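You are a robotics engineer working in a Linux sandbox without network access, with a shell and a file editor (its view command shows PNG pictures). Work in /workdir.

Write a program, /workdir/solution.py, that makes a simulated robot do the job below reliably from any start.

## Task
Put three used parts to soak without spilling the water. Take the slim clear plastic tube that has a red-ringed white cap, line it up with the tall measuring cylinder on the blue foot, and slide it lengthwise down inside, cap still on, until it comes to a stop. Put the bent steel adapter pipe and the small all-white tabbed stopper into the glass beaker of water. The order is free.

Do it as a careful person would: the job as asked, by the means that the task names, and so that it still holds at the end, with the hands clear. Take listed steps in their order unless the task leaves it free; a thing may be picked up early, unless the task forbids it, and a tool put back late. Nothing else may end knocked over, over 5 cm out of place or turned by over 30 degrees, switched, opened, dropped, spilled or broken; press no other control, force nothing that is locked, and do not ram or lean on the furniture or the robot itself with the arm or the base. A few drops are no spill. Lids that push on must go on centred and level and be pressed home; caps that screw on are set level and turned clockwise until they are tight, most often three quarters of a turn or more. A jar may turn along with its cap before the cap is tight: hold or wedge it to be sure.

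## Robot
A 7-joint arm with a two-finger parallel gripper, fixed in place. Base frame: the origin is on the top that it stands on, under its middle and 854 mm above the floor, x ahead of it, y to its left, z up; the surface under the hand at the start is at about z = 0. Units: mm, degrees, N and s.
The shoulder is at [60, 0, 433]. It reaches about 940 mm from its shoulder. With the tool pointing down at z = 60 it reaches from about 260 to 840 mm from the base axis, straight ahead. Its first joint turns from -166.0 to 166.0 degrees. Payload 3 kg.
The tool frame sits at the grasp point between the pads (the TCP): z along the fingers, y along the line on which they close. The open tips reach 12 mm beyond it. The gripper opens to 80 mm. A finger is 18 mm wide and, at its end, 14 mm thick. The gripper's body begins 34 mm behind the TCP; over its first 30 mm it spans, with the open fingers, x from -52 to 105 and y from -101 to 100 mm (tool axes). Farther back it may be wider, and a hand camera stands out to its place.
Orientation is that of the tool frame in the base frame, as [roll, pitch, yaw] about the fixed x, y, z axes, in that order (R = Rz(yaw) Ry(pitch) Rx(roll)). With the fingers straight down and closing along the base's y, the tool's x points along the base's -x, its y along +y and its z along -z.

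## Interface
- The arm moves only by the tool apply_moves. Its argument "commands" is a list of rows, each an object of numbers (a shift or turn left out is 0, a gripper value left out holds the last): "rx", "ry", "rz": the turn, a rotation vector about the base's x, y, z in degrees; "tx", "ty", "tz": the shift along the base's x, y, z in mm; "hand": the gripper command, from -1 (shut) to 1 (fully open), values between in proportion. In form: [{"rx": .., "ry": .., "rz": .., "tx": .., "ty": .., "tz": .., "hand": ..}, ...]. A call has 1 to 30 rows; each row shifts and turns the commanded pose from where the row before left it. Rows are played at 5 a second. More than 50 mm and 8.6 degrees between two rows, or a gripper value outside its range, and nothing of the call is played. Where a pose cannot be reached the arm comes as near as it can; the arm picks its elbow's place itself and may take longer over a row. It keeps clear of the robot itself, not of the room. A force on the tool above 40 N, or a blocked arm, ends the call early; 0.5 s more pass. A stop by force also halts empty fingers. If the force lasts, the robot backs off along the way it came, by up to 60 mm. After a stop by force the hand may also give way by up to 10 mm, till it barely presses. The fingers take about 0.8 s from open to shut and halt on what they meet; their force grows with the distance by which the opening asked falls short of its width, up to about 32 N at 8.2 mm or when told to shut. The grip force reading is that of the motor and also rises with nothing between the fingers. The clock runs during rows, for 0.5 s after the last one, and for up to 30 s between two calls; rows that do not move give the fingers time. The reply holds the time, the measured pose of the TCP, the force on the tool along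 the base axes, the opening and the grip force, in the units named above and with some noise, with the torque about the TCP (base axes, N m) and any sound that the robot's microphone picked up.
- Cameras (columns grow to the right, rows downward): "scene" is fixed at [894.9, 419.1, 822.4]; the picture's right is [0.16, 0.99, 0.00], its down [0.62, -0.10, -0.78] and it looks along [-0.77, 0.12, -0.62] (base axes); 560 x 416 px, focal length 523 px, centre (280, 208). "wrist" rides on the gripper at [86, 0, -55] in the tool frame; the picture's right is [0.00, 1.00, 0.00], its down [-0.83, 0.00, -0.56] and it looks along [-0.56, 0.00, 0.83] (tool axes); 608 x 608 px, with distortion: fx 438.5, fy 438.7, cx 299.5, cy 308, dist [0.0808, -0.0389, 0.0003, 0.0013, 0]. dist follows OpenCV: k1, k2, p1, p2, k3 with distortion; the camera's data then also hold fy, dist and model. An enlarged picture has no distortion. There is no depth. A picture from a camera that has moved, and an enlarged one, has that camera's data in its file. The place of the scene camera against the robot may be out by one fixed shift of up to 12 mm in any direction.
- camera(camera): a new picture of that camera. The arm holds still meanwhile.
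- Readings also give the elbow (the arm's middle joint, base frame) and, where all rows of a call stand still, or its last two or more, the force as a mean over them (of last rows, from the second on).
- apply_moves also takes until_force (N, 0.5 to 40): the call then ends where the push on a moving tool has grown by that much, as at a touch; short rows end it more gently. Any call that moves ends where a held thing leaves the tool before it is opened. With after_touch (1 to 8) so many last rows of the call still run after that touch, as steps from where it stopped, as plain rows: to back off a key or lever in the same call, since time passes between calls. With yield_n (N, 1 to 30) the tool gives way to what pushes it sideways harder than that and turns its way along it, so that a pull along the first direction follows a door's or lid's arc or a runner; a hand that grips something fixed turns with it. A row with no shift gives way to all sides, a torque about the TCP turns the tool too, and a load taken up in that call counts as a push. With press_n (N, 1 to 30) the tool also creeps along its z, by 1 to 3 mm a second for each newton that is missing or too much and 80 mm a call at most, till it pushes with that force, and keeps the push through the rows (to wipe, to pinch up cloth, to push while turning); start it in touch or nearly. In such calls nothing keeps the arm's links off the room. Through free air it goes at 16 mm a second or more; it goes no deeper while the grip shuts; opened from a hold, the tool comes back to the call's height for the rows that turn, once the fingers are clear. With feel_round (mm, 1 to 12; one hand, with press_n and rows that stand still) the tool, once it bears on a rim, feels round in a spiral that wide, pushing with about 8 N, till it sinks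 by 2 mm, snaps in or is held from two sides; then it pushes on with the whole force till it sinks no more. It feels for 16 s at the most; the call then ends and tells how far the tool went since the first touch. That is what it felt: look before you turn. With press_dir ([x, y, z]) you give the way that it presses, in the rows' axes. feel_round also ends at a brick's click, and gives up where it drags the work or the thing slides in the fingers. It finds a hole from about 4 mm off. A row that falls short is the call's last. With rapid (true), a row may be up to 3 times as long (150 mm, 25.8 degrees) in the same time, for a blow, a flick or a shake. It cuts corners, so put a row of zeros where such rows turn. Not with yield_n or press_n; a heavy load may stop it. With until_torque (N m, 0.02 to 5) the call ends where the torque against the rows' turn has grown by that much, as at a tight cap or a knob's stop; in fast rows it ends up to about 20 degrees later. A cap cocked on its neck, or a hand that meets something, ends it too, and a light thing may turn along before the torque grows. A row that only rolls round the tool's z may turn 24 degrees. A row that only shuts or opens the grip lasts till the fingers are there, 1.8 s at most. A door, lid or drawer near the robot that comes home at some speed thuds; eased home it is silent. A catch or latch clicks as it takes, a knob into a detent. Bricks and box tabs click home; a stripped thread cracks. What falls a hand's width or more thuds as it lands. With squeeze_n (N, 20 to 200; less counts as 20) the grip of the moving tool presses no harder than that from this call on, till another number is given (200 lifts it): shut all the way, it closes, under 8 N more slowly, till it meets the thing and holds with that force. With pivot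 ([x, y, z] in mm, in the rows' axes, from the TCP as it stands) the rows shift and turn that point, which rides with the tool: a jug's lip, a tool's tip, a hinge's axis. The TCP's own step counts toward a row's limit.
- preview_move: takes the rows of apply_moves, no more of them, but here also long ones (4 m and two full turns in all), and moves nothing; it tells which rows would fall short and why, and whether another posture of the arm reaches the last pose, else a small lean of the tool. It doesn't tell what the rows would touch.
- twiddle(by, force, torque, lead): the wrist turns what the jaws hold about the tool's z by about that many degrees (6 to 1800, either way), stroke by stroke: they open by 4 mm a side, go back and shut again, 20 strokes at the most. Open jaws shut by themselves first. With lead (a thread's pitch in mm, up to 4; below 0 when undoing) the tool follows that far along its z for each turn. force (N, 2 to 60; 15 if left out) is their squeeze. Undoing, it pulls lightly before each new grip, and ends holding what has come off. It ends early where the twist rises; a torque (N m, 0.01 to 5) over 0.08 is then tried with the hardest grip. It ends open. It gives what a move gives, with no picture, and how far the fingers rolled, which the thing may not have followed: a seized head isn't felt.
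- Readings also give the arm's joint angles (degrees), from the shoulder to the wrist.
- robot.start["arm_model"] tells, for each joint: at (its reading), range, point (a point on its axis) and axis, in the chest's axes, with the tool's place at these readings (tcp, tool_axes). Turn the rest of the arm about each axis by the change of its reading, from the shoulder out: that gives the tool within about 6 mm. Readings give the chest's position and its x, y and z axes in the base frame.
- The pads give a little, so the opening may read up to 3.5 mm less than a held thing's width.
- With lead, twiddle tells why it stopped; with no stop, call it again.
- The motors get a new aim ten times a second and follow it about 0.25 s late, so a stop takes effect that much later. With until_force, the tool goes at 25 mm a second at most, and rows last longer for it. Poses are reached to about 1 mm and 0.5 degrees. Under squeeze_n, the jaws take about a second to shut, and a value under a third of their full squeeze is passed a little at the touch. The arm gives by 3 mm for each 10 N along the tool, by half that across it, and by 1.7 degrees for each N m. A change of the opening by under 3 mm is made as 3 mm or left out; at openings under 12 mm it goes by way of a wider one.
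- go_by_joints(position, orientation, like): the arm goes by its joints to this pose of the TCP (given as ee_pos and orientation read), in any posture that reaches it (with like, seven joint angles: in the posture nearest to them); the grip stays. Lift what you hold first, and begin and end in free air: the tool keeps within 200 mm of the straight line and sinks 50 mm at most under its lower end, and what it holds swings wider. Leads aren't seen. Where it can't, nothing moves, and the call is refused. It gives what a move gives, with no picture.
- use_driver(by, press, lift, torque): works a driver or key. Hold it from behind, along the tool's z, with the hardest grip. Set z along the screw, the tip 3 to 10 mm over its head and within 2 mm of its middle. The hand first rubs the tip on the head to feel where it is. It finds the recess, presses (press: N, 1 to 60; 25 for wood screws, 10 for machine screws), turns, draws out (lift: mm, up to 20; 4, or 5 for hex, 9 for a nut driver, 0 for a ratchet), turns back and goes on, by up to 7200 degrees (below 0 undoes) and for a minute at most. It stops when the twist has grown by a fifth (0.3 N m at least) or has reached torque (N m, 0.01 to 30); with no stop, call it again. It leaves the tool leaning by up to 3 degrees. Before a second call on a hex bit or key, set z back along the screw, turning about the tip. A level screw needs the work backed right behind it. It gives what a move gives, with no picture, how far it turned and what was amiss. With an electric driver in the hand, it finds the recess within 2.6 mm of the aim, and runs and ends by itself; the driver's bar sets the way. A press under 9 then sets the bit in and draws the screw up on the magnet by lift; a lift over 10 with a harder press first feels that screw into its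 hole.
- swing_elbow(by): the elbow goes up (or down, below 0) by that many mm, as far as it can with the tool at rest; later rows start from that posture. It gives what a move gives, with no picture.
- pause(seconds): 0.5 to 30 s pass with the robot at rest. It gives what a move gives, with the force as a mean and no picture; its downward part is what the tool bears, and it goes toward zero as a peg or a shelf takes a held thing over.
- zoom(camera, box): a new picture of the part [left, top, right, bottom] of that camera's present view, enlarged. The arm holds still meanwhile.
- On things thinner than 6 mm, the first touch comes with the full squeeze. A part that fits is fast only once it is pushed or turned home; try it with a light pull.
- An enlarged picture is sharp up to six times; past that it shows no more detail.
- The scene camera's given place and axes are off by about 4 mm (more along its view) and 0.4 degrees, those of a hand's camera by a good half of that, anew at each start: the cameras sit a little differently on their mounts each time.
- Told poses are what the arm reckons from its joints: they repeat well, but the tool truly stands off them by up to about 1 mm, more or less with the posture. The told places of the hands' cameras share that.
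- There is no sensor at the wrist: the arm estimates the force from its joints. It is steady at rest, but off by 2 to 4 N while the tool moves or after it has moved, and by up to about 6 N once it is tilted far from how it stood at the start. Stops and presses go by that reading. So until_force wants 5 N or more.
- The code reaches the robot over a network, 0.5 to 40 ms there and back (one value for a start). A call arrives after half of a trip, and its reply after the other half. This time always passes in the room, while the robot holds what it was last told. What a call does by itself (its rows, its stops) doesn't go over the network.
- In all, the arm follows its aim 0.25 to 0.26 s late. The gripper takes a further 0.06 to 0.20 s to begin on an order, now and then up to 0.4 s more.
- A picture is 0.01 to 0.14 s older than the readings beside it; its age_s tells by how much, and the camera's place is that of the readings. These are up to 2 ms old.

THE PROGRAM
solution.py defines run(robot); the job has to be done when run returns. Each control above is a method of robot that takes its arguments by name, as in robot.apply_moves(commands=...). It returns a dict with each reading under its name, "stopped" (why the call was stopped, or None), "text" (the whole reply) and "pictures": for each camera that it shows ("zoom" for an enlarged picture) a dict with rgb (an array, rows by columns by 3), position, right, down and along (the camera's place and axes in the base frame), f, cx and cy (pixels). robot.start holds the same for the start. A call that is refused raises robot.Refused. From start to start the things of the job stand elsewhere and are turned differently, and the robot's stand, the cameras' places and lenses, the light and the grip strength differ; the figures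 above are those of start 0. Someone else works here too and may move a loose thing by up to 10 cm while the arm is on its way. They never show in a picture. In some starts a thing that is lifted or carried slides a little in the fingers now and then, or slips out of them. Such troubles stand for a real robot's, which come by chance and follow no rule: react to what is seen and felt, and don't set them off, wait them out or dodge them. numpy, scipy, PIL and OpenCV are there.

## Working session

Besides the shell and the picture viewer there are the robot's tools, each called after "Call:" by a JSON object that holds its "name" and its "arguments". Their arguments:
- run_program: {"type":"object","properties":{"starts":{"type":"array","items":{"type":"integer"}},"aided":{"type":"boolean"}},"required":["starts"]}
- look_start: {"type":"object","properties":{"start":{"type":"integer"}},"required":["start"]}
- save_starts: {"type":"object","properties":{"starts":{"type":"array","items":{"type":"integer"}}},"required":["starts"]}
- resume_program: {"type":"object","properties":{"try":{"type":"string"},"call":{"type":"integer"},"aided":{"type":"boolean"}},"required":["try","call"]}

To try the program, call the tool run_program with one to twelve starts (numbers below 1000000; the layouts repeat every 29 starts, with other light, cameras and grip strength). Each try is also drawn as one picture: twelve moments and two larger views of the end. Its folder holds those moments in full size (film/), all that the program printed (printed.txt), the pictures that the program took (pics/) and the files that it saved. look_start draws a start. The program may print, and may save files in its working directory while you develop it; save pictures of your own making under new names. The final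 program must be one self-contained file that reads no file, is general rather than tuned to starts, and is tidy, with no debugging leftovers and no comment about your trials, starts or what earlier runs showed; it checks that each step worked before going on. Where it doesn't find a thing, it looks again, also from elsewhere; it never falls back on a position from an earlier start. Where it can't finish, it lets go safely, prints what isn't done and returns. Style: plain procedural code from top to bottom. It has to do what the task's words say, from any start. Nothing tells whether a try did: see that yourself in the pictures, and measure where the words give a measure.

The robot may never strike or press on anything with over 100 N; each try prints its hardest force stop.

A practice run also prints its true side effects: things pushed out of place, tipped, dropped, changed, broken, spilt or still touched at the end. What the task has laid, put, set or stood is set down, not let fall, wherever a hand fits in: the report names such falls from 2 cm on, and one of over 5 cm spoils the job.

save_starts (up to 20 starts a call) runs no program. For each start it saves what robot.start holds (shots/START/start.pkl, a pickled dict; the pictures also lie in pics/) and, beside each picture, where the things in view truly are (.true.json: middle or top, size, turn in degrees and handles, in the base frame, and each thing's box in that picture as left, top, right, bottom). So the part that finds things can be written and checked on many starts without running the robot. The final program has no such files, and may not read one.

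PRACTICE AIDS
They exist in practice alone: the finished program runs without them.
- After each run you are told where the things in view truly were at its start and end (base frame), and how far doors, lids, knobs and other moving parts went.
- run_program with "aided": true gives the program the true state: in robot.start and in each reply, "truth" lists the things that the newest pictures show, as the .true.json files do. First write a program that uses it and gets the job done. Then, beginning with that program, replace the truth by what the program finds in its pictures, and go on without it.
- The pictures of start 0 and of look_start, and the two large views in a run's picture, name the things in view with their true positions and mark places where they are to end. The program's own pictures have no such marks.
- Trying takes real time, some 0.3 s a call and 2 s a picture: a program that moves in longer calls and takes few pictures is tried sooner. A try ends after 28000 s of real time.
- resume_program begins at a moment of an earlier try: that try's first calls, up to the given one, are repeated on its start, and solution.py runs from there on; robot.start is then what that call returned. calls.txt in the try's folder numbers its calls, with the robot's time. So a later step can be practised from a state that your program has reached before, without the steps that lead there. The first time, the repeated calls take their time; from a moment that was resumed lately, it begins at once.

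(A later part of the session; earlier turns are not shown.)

Call:
{"name": "run_program", "arguments": {"starts": [116,130,135,152,156,121], "aided": true}}

```text
start 116: the program ran to its end; ended at 612 s after 448 calls; force stops 0; side effects: reservoir/cap came off; picture: runs/038_start116/film.png
truly, at the start (base frame, mm): plastic reservoir tube middle [366.0, 497.0, 9.0], turned -135.0 degrees; measuring cylinder middle [296.0, 803.0, 121.0], turned 74.0 degrees; white tabbed stopper middle [6.0, 603.0, 6.0], turned 8.0 degrees; lab beaker middle [233.0, 591.0, 44.0], turned 155.0 degrees; bent steel adapter middle [68.0, 359.0, 5.0], turned -135.0 degrees; front carton flap middle [592.0, 455.0, 314.0], turned to 104.0 degrees (shut 0.0, open 180.0); back carton flap middle [639.0, 408.0, 314.0], turned to 104.0 degrees (shut 0.0, open 180.0)
truly, at the end (base frame, mm): plastic reservoir tube middle [377.0, 492.0, 9.0], turned -136.0 degrees; measuring cylinder middle [296.0, 803.0, 121.0], turned 74.0 degrees; white tabbed stopper middle [6.0, 603.0, 6.0], turned 8.0 degrees; lab beaker middle [233.0, 591.0, 44.0], turned 155.0 degrees; bent steel adapter middle [68.0, 359.0, 5.0], turned -135.0 degrees; front carton flap middle [592.0, 455.0, 314.0], turned to 104.0 degrees (shut 0.0, open 180.0); red-ringed cap middle [333.0, 536.0, 7.0], turned -136.0 degrees; tall carton middle [615.0, 431.0, 150.0], turned -135.0 degrees
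truly, parts that move: front carton flap turns from 0 (shut) to 180 (open) degrees: 104 at the start, 104 to 104 on the way, 104 at the end; back carton flap turns from 0 (shut) to 180 (open) degrees: 104 at the start, 104 to 104 on the way, 104 at the end
95 there is no way to the cylinder's mouth
149 there is no way to the cylinder's mouth
204 there is no way to the cylinder's mouth
260 there is no way to the cylinder's mouth
316 there is no way to the cylinder's mouth
373 there is no way to the cylinder's mouth
430 there is no way to the cylinder's mouth
486 there is no way to the cylinder's mouth
543 there is no way to the cylinder's mouth
590 the tube has slid by 46 mm in the fingers
590 forced put-back
612 not done: the tube is not in the cylinder

start 130: the program ran to its end; ended at 601 s after 444 calls; force stops 0; side effects: none; picture: runs/038_start130/film.png
truly, at the start (base frame, mm): plastic reservoir tube middle [610.0, 92.0, 9.0], turned 180.0 degrees; measuring cylinder middle [571.0, 413.0, 121.0], turned 154.0 degrees; white tabbed stopper middle [444.0, 401.0, 6.0], turned -80.0 degrees; lab beaker middle [336.0, 402.0, 44.0], turned -146.0 degrees; bent steel adapter middle [302.0, 205.0, 5.0], turned 180.0 degrees; front carton flap middle [740.0, -97.0, 314.0], turned to 104.0 degrees (shut 0.0, open 180.0); back carton flap middle [740.0, -164.0, 314.0], turned to 104.0 degrees (shut 0.0, open 180.0); tall carton middle [740.0, -130.0, 150.0], turned 180.0 degrees
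truly, at the end (base frame, mm): plastic reservoir tube middle [607.0, 76.0, 9.0], turned 178.0 degrees; measuring cylinder middle [571.0, 413.0, 121.0], turned 154.0 degrees; white tabbed stopper middle [444.0, 401.0, 6.0], turned -80.0 degrees; lab beaker middle [336.0, 402.0, 44.0], turned -146.0 degrees; bent steel adapter middle [302.0, 205.0, 5.0], turned 180.0 degrees; front carton flap middle [740.0, -97.0, 314.0], turned to 104.0 degrees (shut 0.0, open 180.0); red-ringed cap middle [609.0, 135.0, 9.0], turned 178.0 degrees; tall carton middle [740.0, -130.0, 150.0], turned 180.0 degrees; small zip bag middle [449.0, 9.0, 6.0]
truly, parts that move: front carton flap turns from 0 (shut) to 180 (open) degrees: 104 at the start, 104 to 104 on the way, 104 at the end; back carton flap turns from 0 (shut) to 180 (open) degrees: 104 at the start, 104 to 104 on the way, 104 at the end
95 there is no way to the cylinder's mouth
152 there is no way to the cylinder's mouth
206 the tube has shifted too far in the fingers
262 there is no way to the cylinder's mouth
280 MOVED tube [608.0, 84.0, 24.0] 179.0 -> [609.0, 84.0, 9.0] 179.0 90 apply_moves tool [609.8, 153.1, 26.6]
316 there is no way to the cylinder's mouth
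369 there is no way to the cylinder's mouth
422 there is no way to the cylinder's mouth
469 the tube has slid by 68 mm in the fingers
469 forced put-back
520 the tube has shifted too far in the fingers
576 there is no way to the cylinder's mouth
601 not done: the tube is not in the cylinder

start 135: the program ran to its end; ended at 696 s after 441 calls; force stops 0; side effects: none; picture: runs/038_start135/film.png
truly, at the start (base frame, mm): plastic reservoir tube middle [402.0, 461.0, 9.0], turned -135.0 degrees; measuring cylinder middle [332.0, 648.0, 121.0], turned 158.0 degrees; white tabbed stopper middle [147.0, 374.0, 6.0], turned -26.0 degrees; lab beaker middle [6.0, 481.0, 44.0], turned -137.0 degrees; bent steel adapter middle [104.0, 324.0, 5.0], turned -135.0 degrees
truly, at the end (base frame, mm): plastic reservoir tube middle [388.0, 459.0, 9.0], turned -134.0 degrees; measuring cylinder middle [332.0, 648.0, 121.0], turned 158.0 degrees; white tabbed stopper middle [147.0, 374.0, 6.0], turned -26.0 degrees; lab beaker middle [6.0, 481.0, 44.0], turned -137.0 degrees; bent steel adapter middle [104.0, 324.0, 5.0], turned -135.0 degrees; front carton flap middle [627.0, 420.0, 314.0], turned to 104.0 degrees (shut 0.0, open 180.0); red-ringed cap middle [345.0, 500.0, 9.0], turned -134.0 degrees; tall carton middle [650.0, 396.0, 150.0], turned -135.0 degrees
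truly, parts that move: front carton flap turns from 0 (shut) to 180 (open) degrees: 104 at the start, 104 to 104 on the way, 104 at the end; back carton flap turns from 0 (shut) to 180 (open) degrees: 104 at the start, 104 to 104 on the way, 104 at the end; valve knob turns from 0 (shut) to 180 (open) degrees: -0 at the start, -0 to -0 on the way, -0 at the end
83 stop [355.8, 508.3, 81.4] [0.5, 0.0, -0.2] 0.0 stopped in row 6: the held thing left the tool; the commande
84 the tube slipped out of the fingers
125 there is no way to the cylinder's mouth
148 MOVED tube [390.0, 474.0, 25.0] -133.0 -> [391.0, 473.0, 10.0] -133.0 94 apply_moves tool [343.6, 516.3, 24.0]
189 there is no way to the cylinder's mouth
259 there is no way to the cylinder's mouth
325 there is no way to the cylinder's mouth
390 there is no way to the cylinder's mouth
455 there is no way to the cylinder's mouth
522 there is no way to the cylinder's mouth
591 there is no way to the cylinder's mouth
663 there is no way to the cylinder's mouth
689 MOVED tube [386.0, 461.0, 25.0] -135.0 -> [388.0, 459.0, 9.0] -134.0 90 apply_moves tool [340.7, 505.1, 23.7]
696 not done: the tube is not in the cylinder

start 152: the program ran to its end; ended at 442 s after 303 calls; force stops 0; side effects: reservoir/cap is still touched; picture: runs/038_start152/film.png
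truly, at the start (base frame, mm): plastic reservoir tube middle [331.0, 532.0, 9.0], turned -135.0 degrees; measuring cylinder middle [176.0, 605.0, 121.0], turned 56.0 degrees; white tabbed stopper middle [377.0, 655.0, 6.0], turned -166.0 degrees; lab beaker middle [36.0, 693.0, 44.0], turned 39.0 degrees; bent steel adapter middle [33.0, 394.0, 5.0], turned -135.0 degrees
truly, at the end (base frame, mm): plastic reservoir tube middle [211.0, 610.0, 442.0], turned 11.0 degrees; measuring cylinder middle [176.0, 605.0, 121.0], turned 56.0 degrees; white tabbed stopper middle [377.0, 655.0, 6.0], turned -166.0 degrees; lab beaker middle [36.0, 693.0, 44.0], turned 39.0 degrees; bent steel adapter middle [33.0, 394.0, 5.0], turned -135.0 degrees; red-ringed cap middle [202.0, 557.0, 418.0], turned 11.0 degrees; front carton flap middle [556.0, 490.0, 314.0], turned to 104.0 degrees (shut 0.0, open 180.0); back carton flap middle [603.0, 443.0, 314.0], turned to 104.0 degrees (shut 0.0, open 180.0)
truly, parts that move: front carton flap turns from 0 (shut) to 180 (open) degrees: 104 at the start, 104 to 104 on the way, 104 at the end; back carton flap turns from 0 (shut) to 180 (open) degrees: 104 at the start, 104 to 104 on the way, 104 at the end; valve knob turns from 0 (shut) to 180 (open) degrees: -0 at the start, -0 to -0 on the way, -0 at the end
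98 there is no way to the cylinder's mouth
118 MOVED tube [333.0, 530.0, 24.0] -136.0 -> [333.0, 531.0, 9.0] -136.0 90 apply_moves tool [288.1, 578.1, 23.5]
148 the tube has slid by 87 mm in the fingers
148 forced put-back
154 stop [319.8, 545.5, 150.2] [-0.3, -1.6, 2.4] 0.0 stopped in row 1: the held thing left the tool; the commande
170 found the tube at another place
202 there is no way to the cylinder's mouth
265 there is no way to the cylinder's mouth
295 moving the tube to where it can be taken properly
366 there is no way to the cylinder's mouth
433 there is no way to the cylinder's mouth
438 a move fell short (None)
438 a move fell short (None)
439 a move fell short (None)
440 a move fell short (None)
441 a move fell short (None)
442 a move fell short (None)
442 not done: the tube is not in the cylinder

start 156: the program ran to its end; ended at 576 s after 423 calls; force stops 0; side effects: reservoir/cap was pushed out of place; reservoir/cap came off; picture: runs/038_start156/film.png
truly, at the start (base frame, mm): plastic reservoir tube middle [610.0, 42.0, 9.0], turned 180.0 degrees; measuring cylinder middle [711.0, 150.0, 121.0], turned -138.0 degrees; white tabbed stopper middle [647.0, 263.0, 6.0], turned 97.0 degrees; lab beaker middle [237.0, 268.0, 44.0], turned 156.0 degrees; bent steel adapter middle [302.0, 155.0, 5.0], turned 180.0 degrees
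truly, at the end (base frame, mm): plastic reservoir tube middle [609.0, -10.0, 10.0], turned -177.0 degrees; measuring cylinder middle [711.0, 150.0, 121.0], turned -138.0 degrees; white tabbed stopper middle [647.0, 263.0, 6.0], turned 97.0 degrees; lab beaker middle [237.0, 268.0, 44.0], turned 156.0 degrees; bent steel adapter middle [302.0, 155.0, 5.0], turned 180.0 degrees; front carton flap middle [740.0, -147.0, 314.0], turned to 104.0 degrees (shut 0.0, open 180.0); back carton flap middle [740.0, -214.0, 314.0], turned to 104.0 degrees (shut 0.0, open 180.0); tall carton middle [740.0, -180.0, 150.0], turned 180.0 degrees; red-ringed cap middle [630.0, 55.0, 9.0], turned -146.0 degrees; paper sachet middle [574.0, -127.0, 4.0], turned -90.0 degrees; narrow glass flask middle [518.0, -150.0, 21.0], turned -175.0 degrees; wide glass flask middle [462.0, -139.0, 31.0], turned -172.0 degrees; tubing pack middle [591.0, -205.0, 9.0], turned -83.0 degrees; black flask cap middle [473.0, -211.0, 36.0], turned -172.0 degrees; small zip bag middle [449.0, -41.0, 6.0]; grey flask cap middle [525.0, -233.0, 26.0], turned -175.0 degrees
truly, parts that move: front carton flap turns from 0 (shut) to 180 (open) degrees: 104 at the start, 104 to 104 on the way, 104 at the end; back carton flap turns from 0 (shut) to 180 (open) degrees: 104 at the start, 104 to 104 on the way, 104 at the end
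67 moving the tube to where it can be taken properly
138 there is no way to the cylinder's mouth
206 there is no way to the cylinder's mouth
261 the tube has slid by 25 mm in the fingers
280 there is no way to the cylinder's mouth
338 the tube has shifted too far in the fingers
378 searching the bench for the tube
420 searching the bench for the tube
465 the tube is nowhere to be seen
485 searching the bench for the tube
528 searching the bench for the tube
573 the tube is nowhere to be seen
576 not done: the tube is not in the cylinder

start 121: the program ran to its end; ended at 646 s after 464 calls; force stops 0; side effects: none; picture: runs/038_start121/film.png
truly, at the start (base frame, mm): plastic reservoir tube middle [560.0, 142.0, 9.0], turned 180.0 degrees; measuring cylinder middle [466.0, 215.0, 121.0], turned -95.0 degrees; white tabbed stopper middle [651.0, 455.0, 6.0], turned 73.0 degrees; lab beaker middle [274.0, 414.0, 44.0], turned 23.0 degrees; bent steel adapter middle [252.0, 255.0, 5.0], turned 180.0 degrees; front carton flap middle [690.0, -47.0, 314.0], turned to 104.0 degrees (shut 0.0, open 180.0); back carton flap middle [690.0, -113.0, 314.0], turned to 104.0 degrees (shut 0.0, open 180.0); tall carton middle [690.0, -80.0, 150.0], turned 180.0 degrees
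truly, at the end (base frame, mm): plastic reservoir tube middle [559.0, 193.0, 8.0], turned 163.0 degrees; measuring cylinder middle [466.0, 215.0, 121.0], turned -95.0 degrees; white tabbed stopper middle [651.0, 455.0, 6.0], turned 73.0 degrees; lab beaker middle [274.0, 414.0, 44.0], turned 23.0 degrees; bent steel adapter middle [252.0, 255.0, 5.0], turned 180.0 degrees; front carton flap middle [690.0, -47.0, 314.0], turned to 104.0 degrees (shut 0.0, open 180.0); red-ringed cap middle [576.0, 249.0, 6.0], turned 163.0 degrees; back carton flap middle [690.0, -113.0, 314.0], turned to 104.0 degrees (shut 0.0, open 180.0); tall carton middle [690.0, -80.0, 150.0], turned 180.0 degrees
truly, parts that move: front carton flap turns from 0 (shut) to 180 (open) degrees: 104 at the start, 104 to 104 on the way, 104 at the end; back carton flap turns from 0 (shut) to 180 (open) degrees: 104 at the start, 104 to 104 on the way, 104 at the end; valve knob turns from 0 (shut) to 180 (open) degrees: -0 at the start, -0 to -0 on the way, -0 at the end
65 moving the tube to where it can be taken properly
132 the tube has slid by 77 mm in the fingers
132 forced put-back
186 there is no way to the cylinder's mouth
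241 there is no way to the cylinder's mouth
296 there is no way to the cylinder's mouth
315 MOVED tube [577.0, 197.0, 23.0] 171.0 -> [577.0, 196.0, 8.0] 171.0 92 apply_moves tool [587.4, 267.1, 26.6]
350 there is no way to the cylinder's mouth
406 there is no way to the cylinder's mouth
425 MOVED tube [566.0, 196.0, 23.0] 167.0 -> [566.0, 195.0, 8.0] 167.0 92 apply_moves tool [580.6, 263.3, 26.4]
460 there is no way to the cylinder's mouth
513 there is no way to the cylinder's mouth
566 there is no way to the cylinder's mouth
611 the tube has slid by 43 mm in the fingers
622 there is no way to the cylinder's mouth
646 not done: the tube is not in the cylinder
```

```bash
cd /workdir && ls && wc -l src/* dev/* && cat build.sh && cat dev/force.py && cat dev/spy.py && ls runs | tail -20
```

```text
build.sh
dev
old
pics
runs
shots
solution.py
src
start0
tab.py
   127 src/a_head.py
   274 src/b_arm.py
   113 src/c_cam.py
    56 src/d_cal.py
   184 src/d_find.py
    99 src/d_held.py
   131 src/d_match.py
   410 src/e_job.py
    25 dev/astray.py
    54 dev/base.py
    40 dev/data.py
    24 dev/e_ad.py
    13 dev/e_coarse.py
    13 dev/e_fine.py
    22 dev/e_held.py
    24 dev/e_misc.py
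    14 dev/e_tall.py
    32 dev/e_tube.py
    39 dev/e_tube2.py
    19 dev/ex1.py
    19 dev/ex2.py
    25 dev/ex3.py
    20 dev/ex4.py
    16 dev/force.py
    21 dev/kin.py
    40 dev/mock.py
     4 dev/mockall.sh
     9 dev/mont.py
    14 dev/replay.py
    63 dev/spy.py
    34 dev/stub.py
    30 dev/stub2.py
     3 dev/t1.py
     9 dev/t2.py
    12 dev/t3.py
    20 dev/t4.py
     8 dev/t5.py
    13 dev/t6.py
    11 dev/t7.py
    26 dev/t8.py
    19 dev/t9.py
    13 dev/tagged.py
    17 dev/ut.py
    18 dev/v.py
    49 dev/x1.py
    26 dev/x2.py
    14 dev/x3.py
    12 dev/x4.py
  2278 total
cd /workdir; cat src/a_head.py src/b_arm.py src/c_cam.py src/d_cal.py src/d_match.py src/d_find.py src/d_held.py src/e_job.py "$@" > solution.py

ONCE=[]
_mh=measure_held
def measure_held(p):
    s=_mh(p); n=state['held']['name']
    if n=='tube' and s>30 and not ONCE:
        ONCE.append(1); raise Setback('forced put-back')
    return s
_co=cylinder_options; ERR=[]
def cylinder_options():
    if not ERR: ERR.append(np.random.default_rng(int(state['things']['cylinder']['at'][0])).choice([-11,-7,7,11]))
    out=_co()
    for o in out:
        R=o['poses'][0][1]; e=frame(UP,R[:,1])@(0,ERR[0],0); o['poses']=[(p+e,R) for p,R in o['poses']]
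    note('forced error',ERR); return out
VESSELS={"tube":"cylinder"}


import pickle, time
TRUTH={}; KEEP=[]; REL=[None]
LONG={'plastic reservoir tube':'tube','measuring cylinder':'cylinder','white tabbed stopper':'stopper','lab beaker':'beaker','bent steel adapter':'adapter','red-ringed cap':'cap'}
_print=print
def note(*a):
    with open('notes.txt','a') as f: _print(round(state['reading']['t']),*a,file=f)
def print(*a):
    note('>>',*a)
    if ' is in the ' not in str(a[0]): _print(round(state['reading']['t']),*a)
_call=call
def call(control,**a):
    r=_call(control,**a)
    for t in r.get('truth',[]):
        n=LONG.get(t['name'])
        if not n: continue
        o=TRUTH.get(n); h=state['held'] and state['held']['name']
        if o and n!=h and n!='cap' and not(n in('stopper','adapter') and 20<o['centre'][2] and t['centre'][2]>20):
            d=np.linalg.norm(np.array(o['centre'])-t['centre'])
            if d>2.5: (print if d>15 and o['centre'][2]<30 or n in RIMS else note)('MOVED',n,o['centre'],o['yaw'],'->',t['centre'],t['yaw'],t['tilt'],control,'tool',state['reading']['ee_pos'])
        if n==h and 'ee_pos' in r:
            p,R=tool_pose(); rel=R.T@(np.array(t['centre'])-p)
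            if REL[0] is not None and REL[0][0] is state['held'] and np.linalg.norm(rel-REL[0][1])>2: note('SLID',n,REL[0][1].round(),rel.round(),'z',r['ee_pos'][2],'w',r['width'])
            REL[0]=(state['held'],rel)
        TRUTH[n]=t
    if r.get('stopped'): (note if 'as much as was asked' in r['stopped'] or r['stopped']=='touch' else print)('stop',r['ee_pos'],r['ft_force'],r['width'],r['stopped'][:60])
    if control=='preview_move' and 'short' in r['text']: note('preview',r['text'][:150])
    return r
def true_thing(n):
    t=TRUTH.get(n)
    if not t: return None
    c=np.array(t['centre']); A=turn(UP,t['yaw']-180)
    if n in RIMS or n=='stopper': return {'at':at_height(c,LEVELS[n]),'axes':np.eye(3)}
    if n=='tube': return {'at':c+A@[0,65,0],'axes':frame(UP,A@[0,-1.,0])}
    return {'at':at_height(c+A@[17.4,-3.5,0],3),'axes':frame(UP,A@[0,1.,0])}
def show(n,th):
    tr=true_thing(n); return f"{n} {th['score']:.2f} "+(str((th['at']-tr['at'])[:2].round(1)) if tr else '?')
_refine=refine
def refine(n,p,r):
    f=_refine(n,p,r); note('fit',show(n,f),'rough',round(r.get('score',0),2),'cam z',round(p['position'][2])); return f
_chart=chart
def chart(pairs):
    _chart(pairs); note('chart',[show(n,th) for n,th in state['things'].items()],len(state['posts']),state['mount'].round(2))
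_tt=track_tube
def track_tube(held,p):
    th,s=_tt(held,p); x=''
    if 'cap' in TRUTH:
        P,R=p['tool']; c=np.array(TRUTH['tube']['centre']); k=np.array(TRUTH['cap']['centre']); ax=R.T@unit(c-k); ring=R.T@(c-P)-65*ax
        x=[(h['at']+105*h['axes'][:,0]-ring-105*ax).round(1) for h in (th,state['held'])]
    note('track tube',round(s,2),'slide',round(apart('tube',th,state['held']),1),x); return th,s
_ta=track_adapter
def track_adapter(held,p):
    th,s=_ta(held,p); note('track adapter',round(s,2),'slide',round(apart('adapter',th,state['held']),1)); return th,s
_share=share_inside
def share_inside(n,z):
    s=_share(n,z); note('share',n,round(s,3),TRUTH[n]['centre']); return s
_fir=first_in_reach
def first_in_reach(plans):
    p=_fir(plans)
    if p: note('plan',len(p['poses']),'cost',round(p['cost']),'gap',round(p['gap']),'end',p['poses'][-1][0].round(),'z',p['poses'][-1][1][:,2].round(2),'h',round(p['route'][1][0][2]))
    else: note('plan none')
    return p
036_start130
036_start132
036_start134
036_start135
036_start136
036_start137
036_start139
036_start140
036_start142
037_start143
037_start145
037_start147
037_start152
037_start156
038_start116
038_start121
038_start130
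038_start135
038_start152
038_start156
```

```bash
cd /workdir && cat src/a_head.py src/b_arm.py
```

```text
"""Hang the capped tube in the measuring cylinder; put the stopper and the adapter into the beaker.

Lengths are in mm and angles in degrees, in the base frame. A pose is (position, rotation matrix).
A thing is a dict: "at" is its reference point and "axes" is its rotation matrix.
"""
from itertools import combinations, islice, product

import cv2
import numpy as np
from scipy import fft
from scipy.optimize import least_squares
from scipy.spatial import ConvexHull, cKDTree
from scipy.spatial.transform import Rotation

UP = np.array([0.0, 0.0, 1.0])
SHOULDER = np.array([60.0, 0.0, 0.0])
BENCH = -4.0
TRAVEL = 400.0                      # height of the TCP at which the hand clears the glassware
LOW = 170.0                         # height of the TCP at which a small part is carried where there is room
MARGIN = 5.0                        # the least room that a plan leaves round the hand and the arm
ATTEMPTS = 5                        # at a part, before the next one has its turn
OPENING = 44.0                      # of the fingers on their way to a grasp

WORKSPACE = (np.array([340.0, 350.0, 0.0]), 580)        # the middle and the radius of all that is searched
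# Ways to look over the bench: the bearings of the stops, the camera's height and how far out it aims.
SWEEPS = [((5, 28, 51, 74, 97), 650, 600), ((15, 35, 55, 75, 95, 115), 560, 520)]

NAMES = ("cylinder", "beaker", "stopper", "adapter", "tube")
VESSELS = {"stopper": "beaker", "adapter": "beaker", "tube": "cylinder"}
# The reference points: the middle of a vessel's rim, of the stopper's disc, of the tube's red ring
# (x runs to the tip) and of the adapter's bend (x runs to the plain end, BEND to the flange).
LEVELS = {"cylinder": 245.0, "beaker": 90.0, "stopper": 8.0, "tube": 9.0, "adapter": 3.0, "foot": 0.0}
RIMS = {"cylinder": 14.2, "beaker": 33.3}       # radii of the dark rings that their rims show
WIDTHS = {"cylinder": (24, 34), "stopper": (7, 24), "tube": (13, 21), "adapter": (8, 15)}
SPANS = {"cylinder": 22, "beaker": 42, "stopper": 35, "tube": 105, "adapter": 70, "foot": 50}      # of their patterns
TURNS = {"tube": list(product(range(0, 360, 4), [1])), "adapter": list(product(range(0, 360, 8), [1, -1]))}
ROUGH = {"cylinder": 0.3, "beaker": 0.15, "stopper": 0.25, "tube": 0.15, "adapter": 0.2}     # scores from afar
SURE = {"cylinder": 0.35, "beaker": 0.4, "stopper": 0.15, "tube": 0.4, "adapter": 0.2}       # and from close by
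SHOWS = {"stopper": 0.05, "adapter": 0.04, "tube": 0.003}       # the least share of its vessel's mouth
SLIDES = {"tube": 4.0, "adapter": 12.0}         # the least slide in the fingers that can be told
FITS = {"tube": 0.25, "adapter": 0.17}          # the least score of a part that is seen in the fingers
BARREL, TABS, TIP = 9.0, 14.0, 117.0            # the tube's radius; how far its tabs and tip lie
PIPE, FLANGE, ARC, LEG = 6.4, 10.5, 40.0, 48.0  # the adapter's radii and the length of its legs
BEND = np.array([-np.sqrt(0.5), np.sqrt(0.5), 0.0])
# Each thing as balls (x, y, z, radius) round its reference point.
SHAPES = {
    "cylinder": np.array([(14.2 * np.cos(a), 14.2 * np.sin(a), -z, 1.5)
                          for z in range(0, 240, 15) for a in np.radians(range(0, 360, 45))]
                         + [(26 * np.cos(a), 26 * np.sin(a), -247, 9) for a in np.radians(range(0, 360, 30))]
                         + [(0, 0, -255, 17)]),
    "beaker": np.array([(34.3 * np.cos(a), 34.3 * np.sin(a), -z, 1.5)
                        for z in range(0, 90, 20) for a in np.radians(range(0, 360, 20 if z else 10))]),
    "stopper": np.array([(0, 0, 0, 12.0)]),
    "tube": np.array([(x, 0, 0, BARREL) for x in range(0, 100, 8)] + [(TIP - 3, 0, 0, 3)]),
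    "adapter": np.array([(s, 0, 0, PIPE) for s in range(42, -1, -6)]
                        + [(*(s * BEND), PIPE) for s in range(6, 40, 6)] + [(*(44 * BEND), FLANGE)]),
}
# The hand without its fingers, as boxes (low corner, high corner) in the tool frame.
HAND = [((-22, -103, -112), (22, 103, -34)), ((-45, -45, -170), (45, 45, -100)),
        ((-30, -104, -160), (30, 104, -100)), ((-54, -17, -85), (0, 17, -45)),
        ((74, -15, -86), (112, 15, -48)), ((0, -8, -105), (80, 8, -68))]

state = {"things": {}, "posts": np.zeros((0, 4)), "mount": np.zeros(6), "held": None, "doubted": {},
         "done": set(), "home": None}


class Setback(Exception):
    """A step did not work out and has to be begun anew."""


class Lost(Setback):
    """A thing was searched for everywhere and not found."""


# ---------------------------------------------------------------- geometry

def unit(v):
    return np.asarray(v, float) / np.linalg.norm(v)


def heading(angle):
    return np.array([np.cos(np.radians(angle)), np.sin(np.radians(angle)), 0.0])


def bearing(point):
    """The direction in which a point lies from the shoulder."""
    return np.degrees(np.arctan2(point[1], point[0] - SHOULDER[0]))


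def turn(axis, angle):
    return Rotation.from_rotvec(unit(axis) * angle, degrees=True).as_matrix()


def frame(z, x):
    """The rotation matrix with this z axis and with its x axis as near to x as can be."""
    z = unit(z)
    x = unit(x - z * (x @ z))
    return np.column_stack([x, np.cross(z, x), z])


def turn_between(R0, R1):
    return Rotation.from_matrix(R1 @ R0.T).as_rotvec(degrees=True)


def at_height(point, z):
    return np.array([point[0], point[1], z])


def balls_of(name, thing):
    """A thing as rows of x, y, z and radius."""
    shape = SHAPES[name]
    return np.column_stack([thing["at"] + shape[:, :3] @ thing["axes"].T, shape[:, 3]])


def middle_of(name, thing):
    return thing["at"] if name in RIMS else balls_of(name, thing)[:, :3].mean(0)


def apart(name, one, other):
    """How far any bit of a thing moves between two of its places."""
    return np.linalg.norm(balls_of(name, one) - balls_of(name, other), axis=1).max()


def gap_between(balls, others):
    return (np.linalg.norm(balls[:, None, :3] - others[:, :3], axis=2) - balls[:, 3:] - others[:, 3]).min()


# ---------------------------------------------------------------- the arm and what is in its way

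def learn_arm(start):
    model = start["arm_model"]
    chest = np.array(start["chest axes"])
    state["arm"] = {"at": np.array(model["at"]), "range": np.array(model["range"]).T,
                    "point": np.array(model["point"]) @ chest + start["chest position"],
                    "axis": np.array([unit(a @ chest) for a in np.array(model["axis"])]),
                    "tool": tool_pose()}


def forward(joints):
    """For rows of joint angles: the tool's positions and rotations, the joints' points and axes."""
    arm = state["arm"]
    R = np.tile(np.eye(3), (len(joints), 1, 1))
    shift = np.zeros((len(joints), 3))
    points, axes = [], []
    for j in range(7):
        points.append(R @ arm["point"][j] + shift)
        axes.append(R @ arm["axis"][j])
        change = (joints[:, j, None] - arm["at"][j]) * arm["axis"][j]
        R = R @ Rotation.from_rotvec(change, degrees=True).as_matrix()
        shift = points[-1] - R @ arm["point"][j]
    return R @ arm["tool"][0] + shift, R @ arm["tool"][1], np.stack(points, 1), np.stack(axes, 1)


def solve_joints(joints, positions, rotations):
    """Follow to nearby poses with the least joint motion, as the arm does; also give the miss."""
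    low, high = state["arm"]["range"]
    for _ in range(12):
        p, R, points, axes = forward(joints)
        twist = Rotation.from_matrix(rotations @ R.transpose(0, 2, 1)).as_rotvec()
        error = np.column_stack([(positions - p) / 300, twist])
        miss = 300 * np.linalg.norm(error, axis=1)
        if miss.max() < 0.3:
            break
        jacobian = np.concatenate([np.cross(axes, p[:, None] - points) / 300, axes], 2)
        for _ in range(2):
            normal = jacobian.transpose(0, 2, 1) @ jacobian + 1e-4 * np.eye(6)
            step = np.degrees(jacobian @ np.linalg.solve(normal, error[..., None]))[..., 0]
            jacobian[((joints <= low) & (step < 0)) | ((joints >= high) & (step > 0))] = 0
        step /= np.maximum(1, np.abs(step).max(1, keepdims=True) / 10)
        joints = np.clip(joints + step, low, high)
    return joints, miss


def obstacles(*left_out):
    """All that stands about, as balls."""
    balls = [state["posts"],
             [(x, 200, 85, 20) for x in range(-180, 140, 25)],          # edges of the robot's plate
             [(135, y, 85, 20) for y in range(-115, 210, 25)],
             [(-160, 170, z, 26) for z in range(100, 1000, 30)]]        # the robot's post
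    for name, thing in state["things"].items():
        if name not in left_out:
            balls.append(balls_of(name, thing))
    return np.vstack(balls)


def hand_gap(positions, rotations, opening, balls):
    """The least room, for each pose, between the hand with its load and the balls or the bench."""
    half = opening / 2
    fingers = [((-x, -half - y, z0), (x, half + y, z1)) for x, y, z0, z1 in
               ((9, 15, -6, 12), (10, 19.5, -12, -6), (11, 23, -18, -12), (11, 26.5, -34, -18))]
    near = cKDTree(positions).query(balls[:, :3])[0] < 280
    gap = np.full(len(positions), 60.0)
    local = (balls[near, :3] - positions[:, None]) @ rotations
    for low, high in HAND + fingers:
        outside = np.maximum(np.maximum(low - local, local - high), 0)
        gap = np.minimum(gap, (np.linalg.norm(outside, axis=2) - balls[near, 3]).min(1, initial=60))
    for low, high in HAND:
        lowest = positions[:, 2] + np.minimum(rotations[:, 2] * low, rotations[:, 2] * high).sum(1)
        gap = np.minimum(gap, 4 * (lowest - BENCH - 8))
    held = state["held"]
    if held:
        load = [(ball[:3], ball[3]) for ball in balls_of(held["name"], held)]
        if held["name"] == "tube":                  # it may swing down at any time
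            load += [(held["at"] - depth * rotations[:, None, 2], 5) for depth in (40, 80, TIP)]
        for centre, radius in load:
            room = np.linalg.norm(local - centre, axis=2) - radius - balls[near, 3]
            gap = np.minimum(gap, room.min(1, initial=60))
    return gap


def arm_gap(joints, opening, balls):
    """The least room that the hand, the wrist and the forearm have in any of these postures."""
    p, R, points, axes = forward(joints)
    elbow, wrist, side = points[:, 3], points[:, 5], axes[:, 5]
    links = [(p - 185 * R[:, :, 2], 50), (p - 215 * R[:, :, 2], 52), (wrist - 15 * side, 56)]
    links += [(wrist + share * (elbow - wrist) + offset * side, radius) for share, offset, radius in
              ((0, 75, 56), (0.15, 75, 50), (0.3, 65, 48), (0.45, 35, 62), (0.65, 0, 62), (1, 0, 75))]
    gap = hand_gap(p, R, opening, balls).min()
    for centre, radius in links:
        room = np.linalg.norm(centre[:, None] - balls[:, :3], axis=2) - balls[:, 3] - radius
        gap = min(gap, room.min(), centre[:, 2].min() - radius - 40)
    return gap


def within_reach(p, R):
    """A pose drawn in towards the shoulder so far that the arm is not at full stretch."""
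    wrist = p - 210 * R[:, 2] - at_height(SHOULDER, 433)
    reach = 695 + 88 * np.linalg.norm(np.cross(unit(wrist), R[:, 2]))
    return p - max(0, np.linalg.norm(wrist) - reach) * heading(bearing(p)), R


def routes_to(pose, height):
    """Up, across and down to a pose: directly, and by way of the wrist's middle position."""
    p0, R0 = tool_pose()
    p1, R1 = pose
    first, last = (within_reach(at_height(p, max(p[2], height)), R) for p, R in ((p0, R0), (p1, R1)))
    middle = (first[0] + last[0]) / 2
    halfway = Rotation.from_rotvec(turn_between(R0, R1) / 2, degrees=True).as_matrix() @ R0
    outward = heading(bearing(middle))
    return [[first, within_reach(middle, R), last, pose] for R in (halfway, frame(0.3 * outward - UP, -outward))]


def follow(routes):
    """The joint angles along each route after its first lift, and whether the arm can keep to it."""
    joints = np.tile(state["reading"]["joint angles"], (len(routes), 1))
    alive = np.ones(len(routes), bool)
    p0, R0 = (np.array([part] * len(routes)) for part in tool_pose())
    track = []
    for number, leg in enumerate(zip(*routes)):
        p1, R1 = (np.array(part) for part in zip(*leg))
        twist = Rotation.from_matrix(R1 @ R0.transpose(0, 2, 1)).as_rotvec(degrees=True)
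        length = max(np.linalg.norm(p1 - p0, axis=1).max() / 35, np.linalg.norm(twist, axis=1).max() / 10)
        for share in np.linspace(0, 1, int(length) + 2)[1:]:
            if alive.any():
                R = Rotation.from_rotvec(share * twist, degrees=True).as_matrix() @ R0
                joints[alive], miss = solve_joints(joints[alive], (p0 + share * (p1 - p0))[alive], R[alive])
                alive[alive] = miss < 1.0
            if number or share == 1:
                track.append(joints.copy())
        p0, R0 = p1, R1
    return np.stack(track, 1), alive


def tightness(gap):
    return max(0, 30 - gap) + 3 * max(0, 12 - gap)


def rank(options, opening, target=None, heights=(TRAVEL,)):
    """Yield, best first, those options whose "poses" the arm can go through in turn, each with a "route"
    that leads to them. The hand may come close to the target; all else is given some room."""
    if not options:
        return
    balls = obstacles(target)
    vessel = balls_of(target, state["things"][target]) if state["held"] and target else None
    room = np.min([hand_gap(*map(np.array, zip(*poses)), opening, balls)
                   for poses in zip(*(option["poses"] for option in options))], axis=0)
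    order = np.argsort([option["cost"] + tightness(gap) for option, gap in zip(options, room)])
    order = [i for i in order if room[i] > MARGIN][:480]
    low, high = state["arm"]["range"]
    for begin in range(0, len(order), 40):
        plans = [dict(options[i], number=i, route=route, cost=options[i]["cost"] + (height - heights[0]) / 15)
                 for i in order[begin:begin + 40] for height in heights
                 for route in routes_to(options[i]["poses"][0], height)]
        tracks, alive = follow([plan["route"] + plan["poses"][1:] for plan in plans])
        for plan, track in zip(plans, tracks):
            spare = np.minimum(track - low, high - track)[len(track) // 4:].min()
            plan["cost"] += (np.abs(np.diff(track, axis=0)).sum() / 60 + 1.5 * max(0, 15 - spare)
                             + max(0, np.abs(track[:, 2]).max() - 45) / 2)
        clear = {}
        for i in sorted(np.flatnonzero(alive), key=lambda i: plans[i]["cost"]):
            plan, track = plans[i], tracks[i]
            if plan["number"] in clear and clear[plan["number"]]["cost"] < plan["cost"] + tightness(room[plan["number"]]):
                continue
            gap = arm_gap(track, opening, balls)
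            if gap < MARGIN and gap < arm_gap(track[:1], opening, balls) - 0.5:
                continue
            if vessel is None or arm_gap(track, opening, vessel) > 0:
                plan.update(cost=plan["cost"] + tightness(gap), gap=gap)
                clear[plan["number"]] = min(plan, clear.get(plan["number"], plan), key=lambda plan: plan["cost"])
        yield from sorted(clear.values(), key=lambda plan: plan["cost"])


# ---------------------------------------------------------------- moving

def call(control, **arguments):
    try:
        reply = getattr(state["robot"], control)(**arguments)
    except state["robot"].Refused as refusal:
        raise Setback(f"{control} was refused: {refusal}")
    if "ee_pos" in reply:
        state["reading"] = reply
    return reply


def tool_pose():
    reading = state["reading"]
    return (np.array(reading["ee_pos"], float),
            Rotation.from_euler("xyz", reading["orientation"], degrees=True).as_matrix())


def row_between(pose0, pose1, parts=1):
    change = np.concatenate([pose1[0] - pose0[0], turn_between(pose0[1], pose1[1])]) / parts
    return dict(zip(("tx", "ty", "tz", "rx", "ry", "rz"), change.tolist()))


def slide_to(pose, step, **options):
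    """Go straight to a pose by so many mm a row. True if something stopped the move."""
    now = tool_pose()
    length = max(np.linalg.norm(pose[0] - now[0]), 5.5 * np.linalg.norm(turn_between(now[1], pose[1])))
    count = int(length / step) + 1
    for done in range(0, count, 30):
        rows = [row_between(now, pose, count)] * min(30, count - done)
        if call("apply_moves", commands=rows, **options)["stopped"]:
            return True
    return False


def note_release():
    """The hand is empty now: note where the thing left it, and give its name."""
    p, R = tool_pose()
    held, state["held"] = state["held"], None
    name = held["name"]
    state["things"][name] = {"at": at_height(p + R @ held["at"], LEVELS[name]), "axes": held["lay"]}
    return name


def check_load():
    if state["held"] and state["reading"]["width"] < 4:
        raise Setback(f"the {note_release()} slipped out of the fingers")


def move_to(pose, step=40):
    """A move through free air, which must end at its pose with the load still in hand."""
    stopped = slide_to(pose, min(step, 28) if state["held"] else step)
    if stopped and state["held"]:
        call("pause", seconds=1)
    check_load()
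    if stopped or np.linalg.norm(tool_pose()[0] - pose[0]) > 6:
        raise Setback(f"a move fell short ({state['reading']['stopped']})")


def settle_at(pose):
    move_to(pose, 10)
    if np.linalg.norm(tool_pose()[0] - pose[0]) > 0.7:
        move_to(pose, 1)


def first_in_reach(plans):
    """The best plan that the arm's own preview agrees with, or None."""
    for plan in islice(plans, 12):
        poses = [tool_pose()] + plan["route"] + plan["poses"][1:]
        rows = [row_between(a, b) for a, b in zip(poses, poses[1:])]
        if "fall short" not in call("preview_move", commands=rows)["text"]:
            return plan
    return None


def travel(plan):
    for pose in plan["route"]:
        now = tool_pose()
        if np.linalg.norm(pose[0] - now[0]) > 2 or np.linalg.norm(turn_between(now[1], pose[1])) > 1:
            move_to(pose)


def set_opening(width, **options):
    call("apply_moves", commands=[{"hand": width / 40 - 1}] * 2, **options)


def raise_elbow():
    if abs(state["reading"]["joint angles"][2]) > 30:
        call("swing_elbow", by=150)


def rise(height=TRAVEL):
    """Lift the hand straight up and bring the elbow back to the top."""
    p, R = tool_pose()
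    if p[2] < height - 5:
        slide_to((at_height(p, height), R), 30)
    raise_elbow()
```

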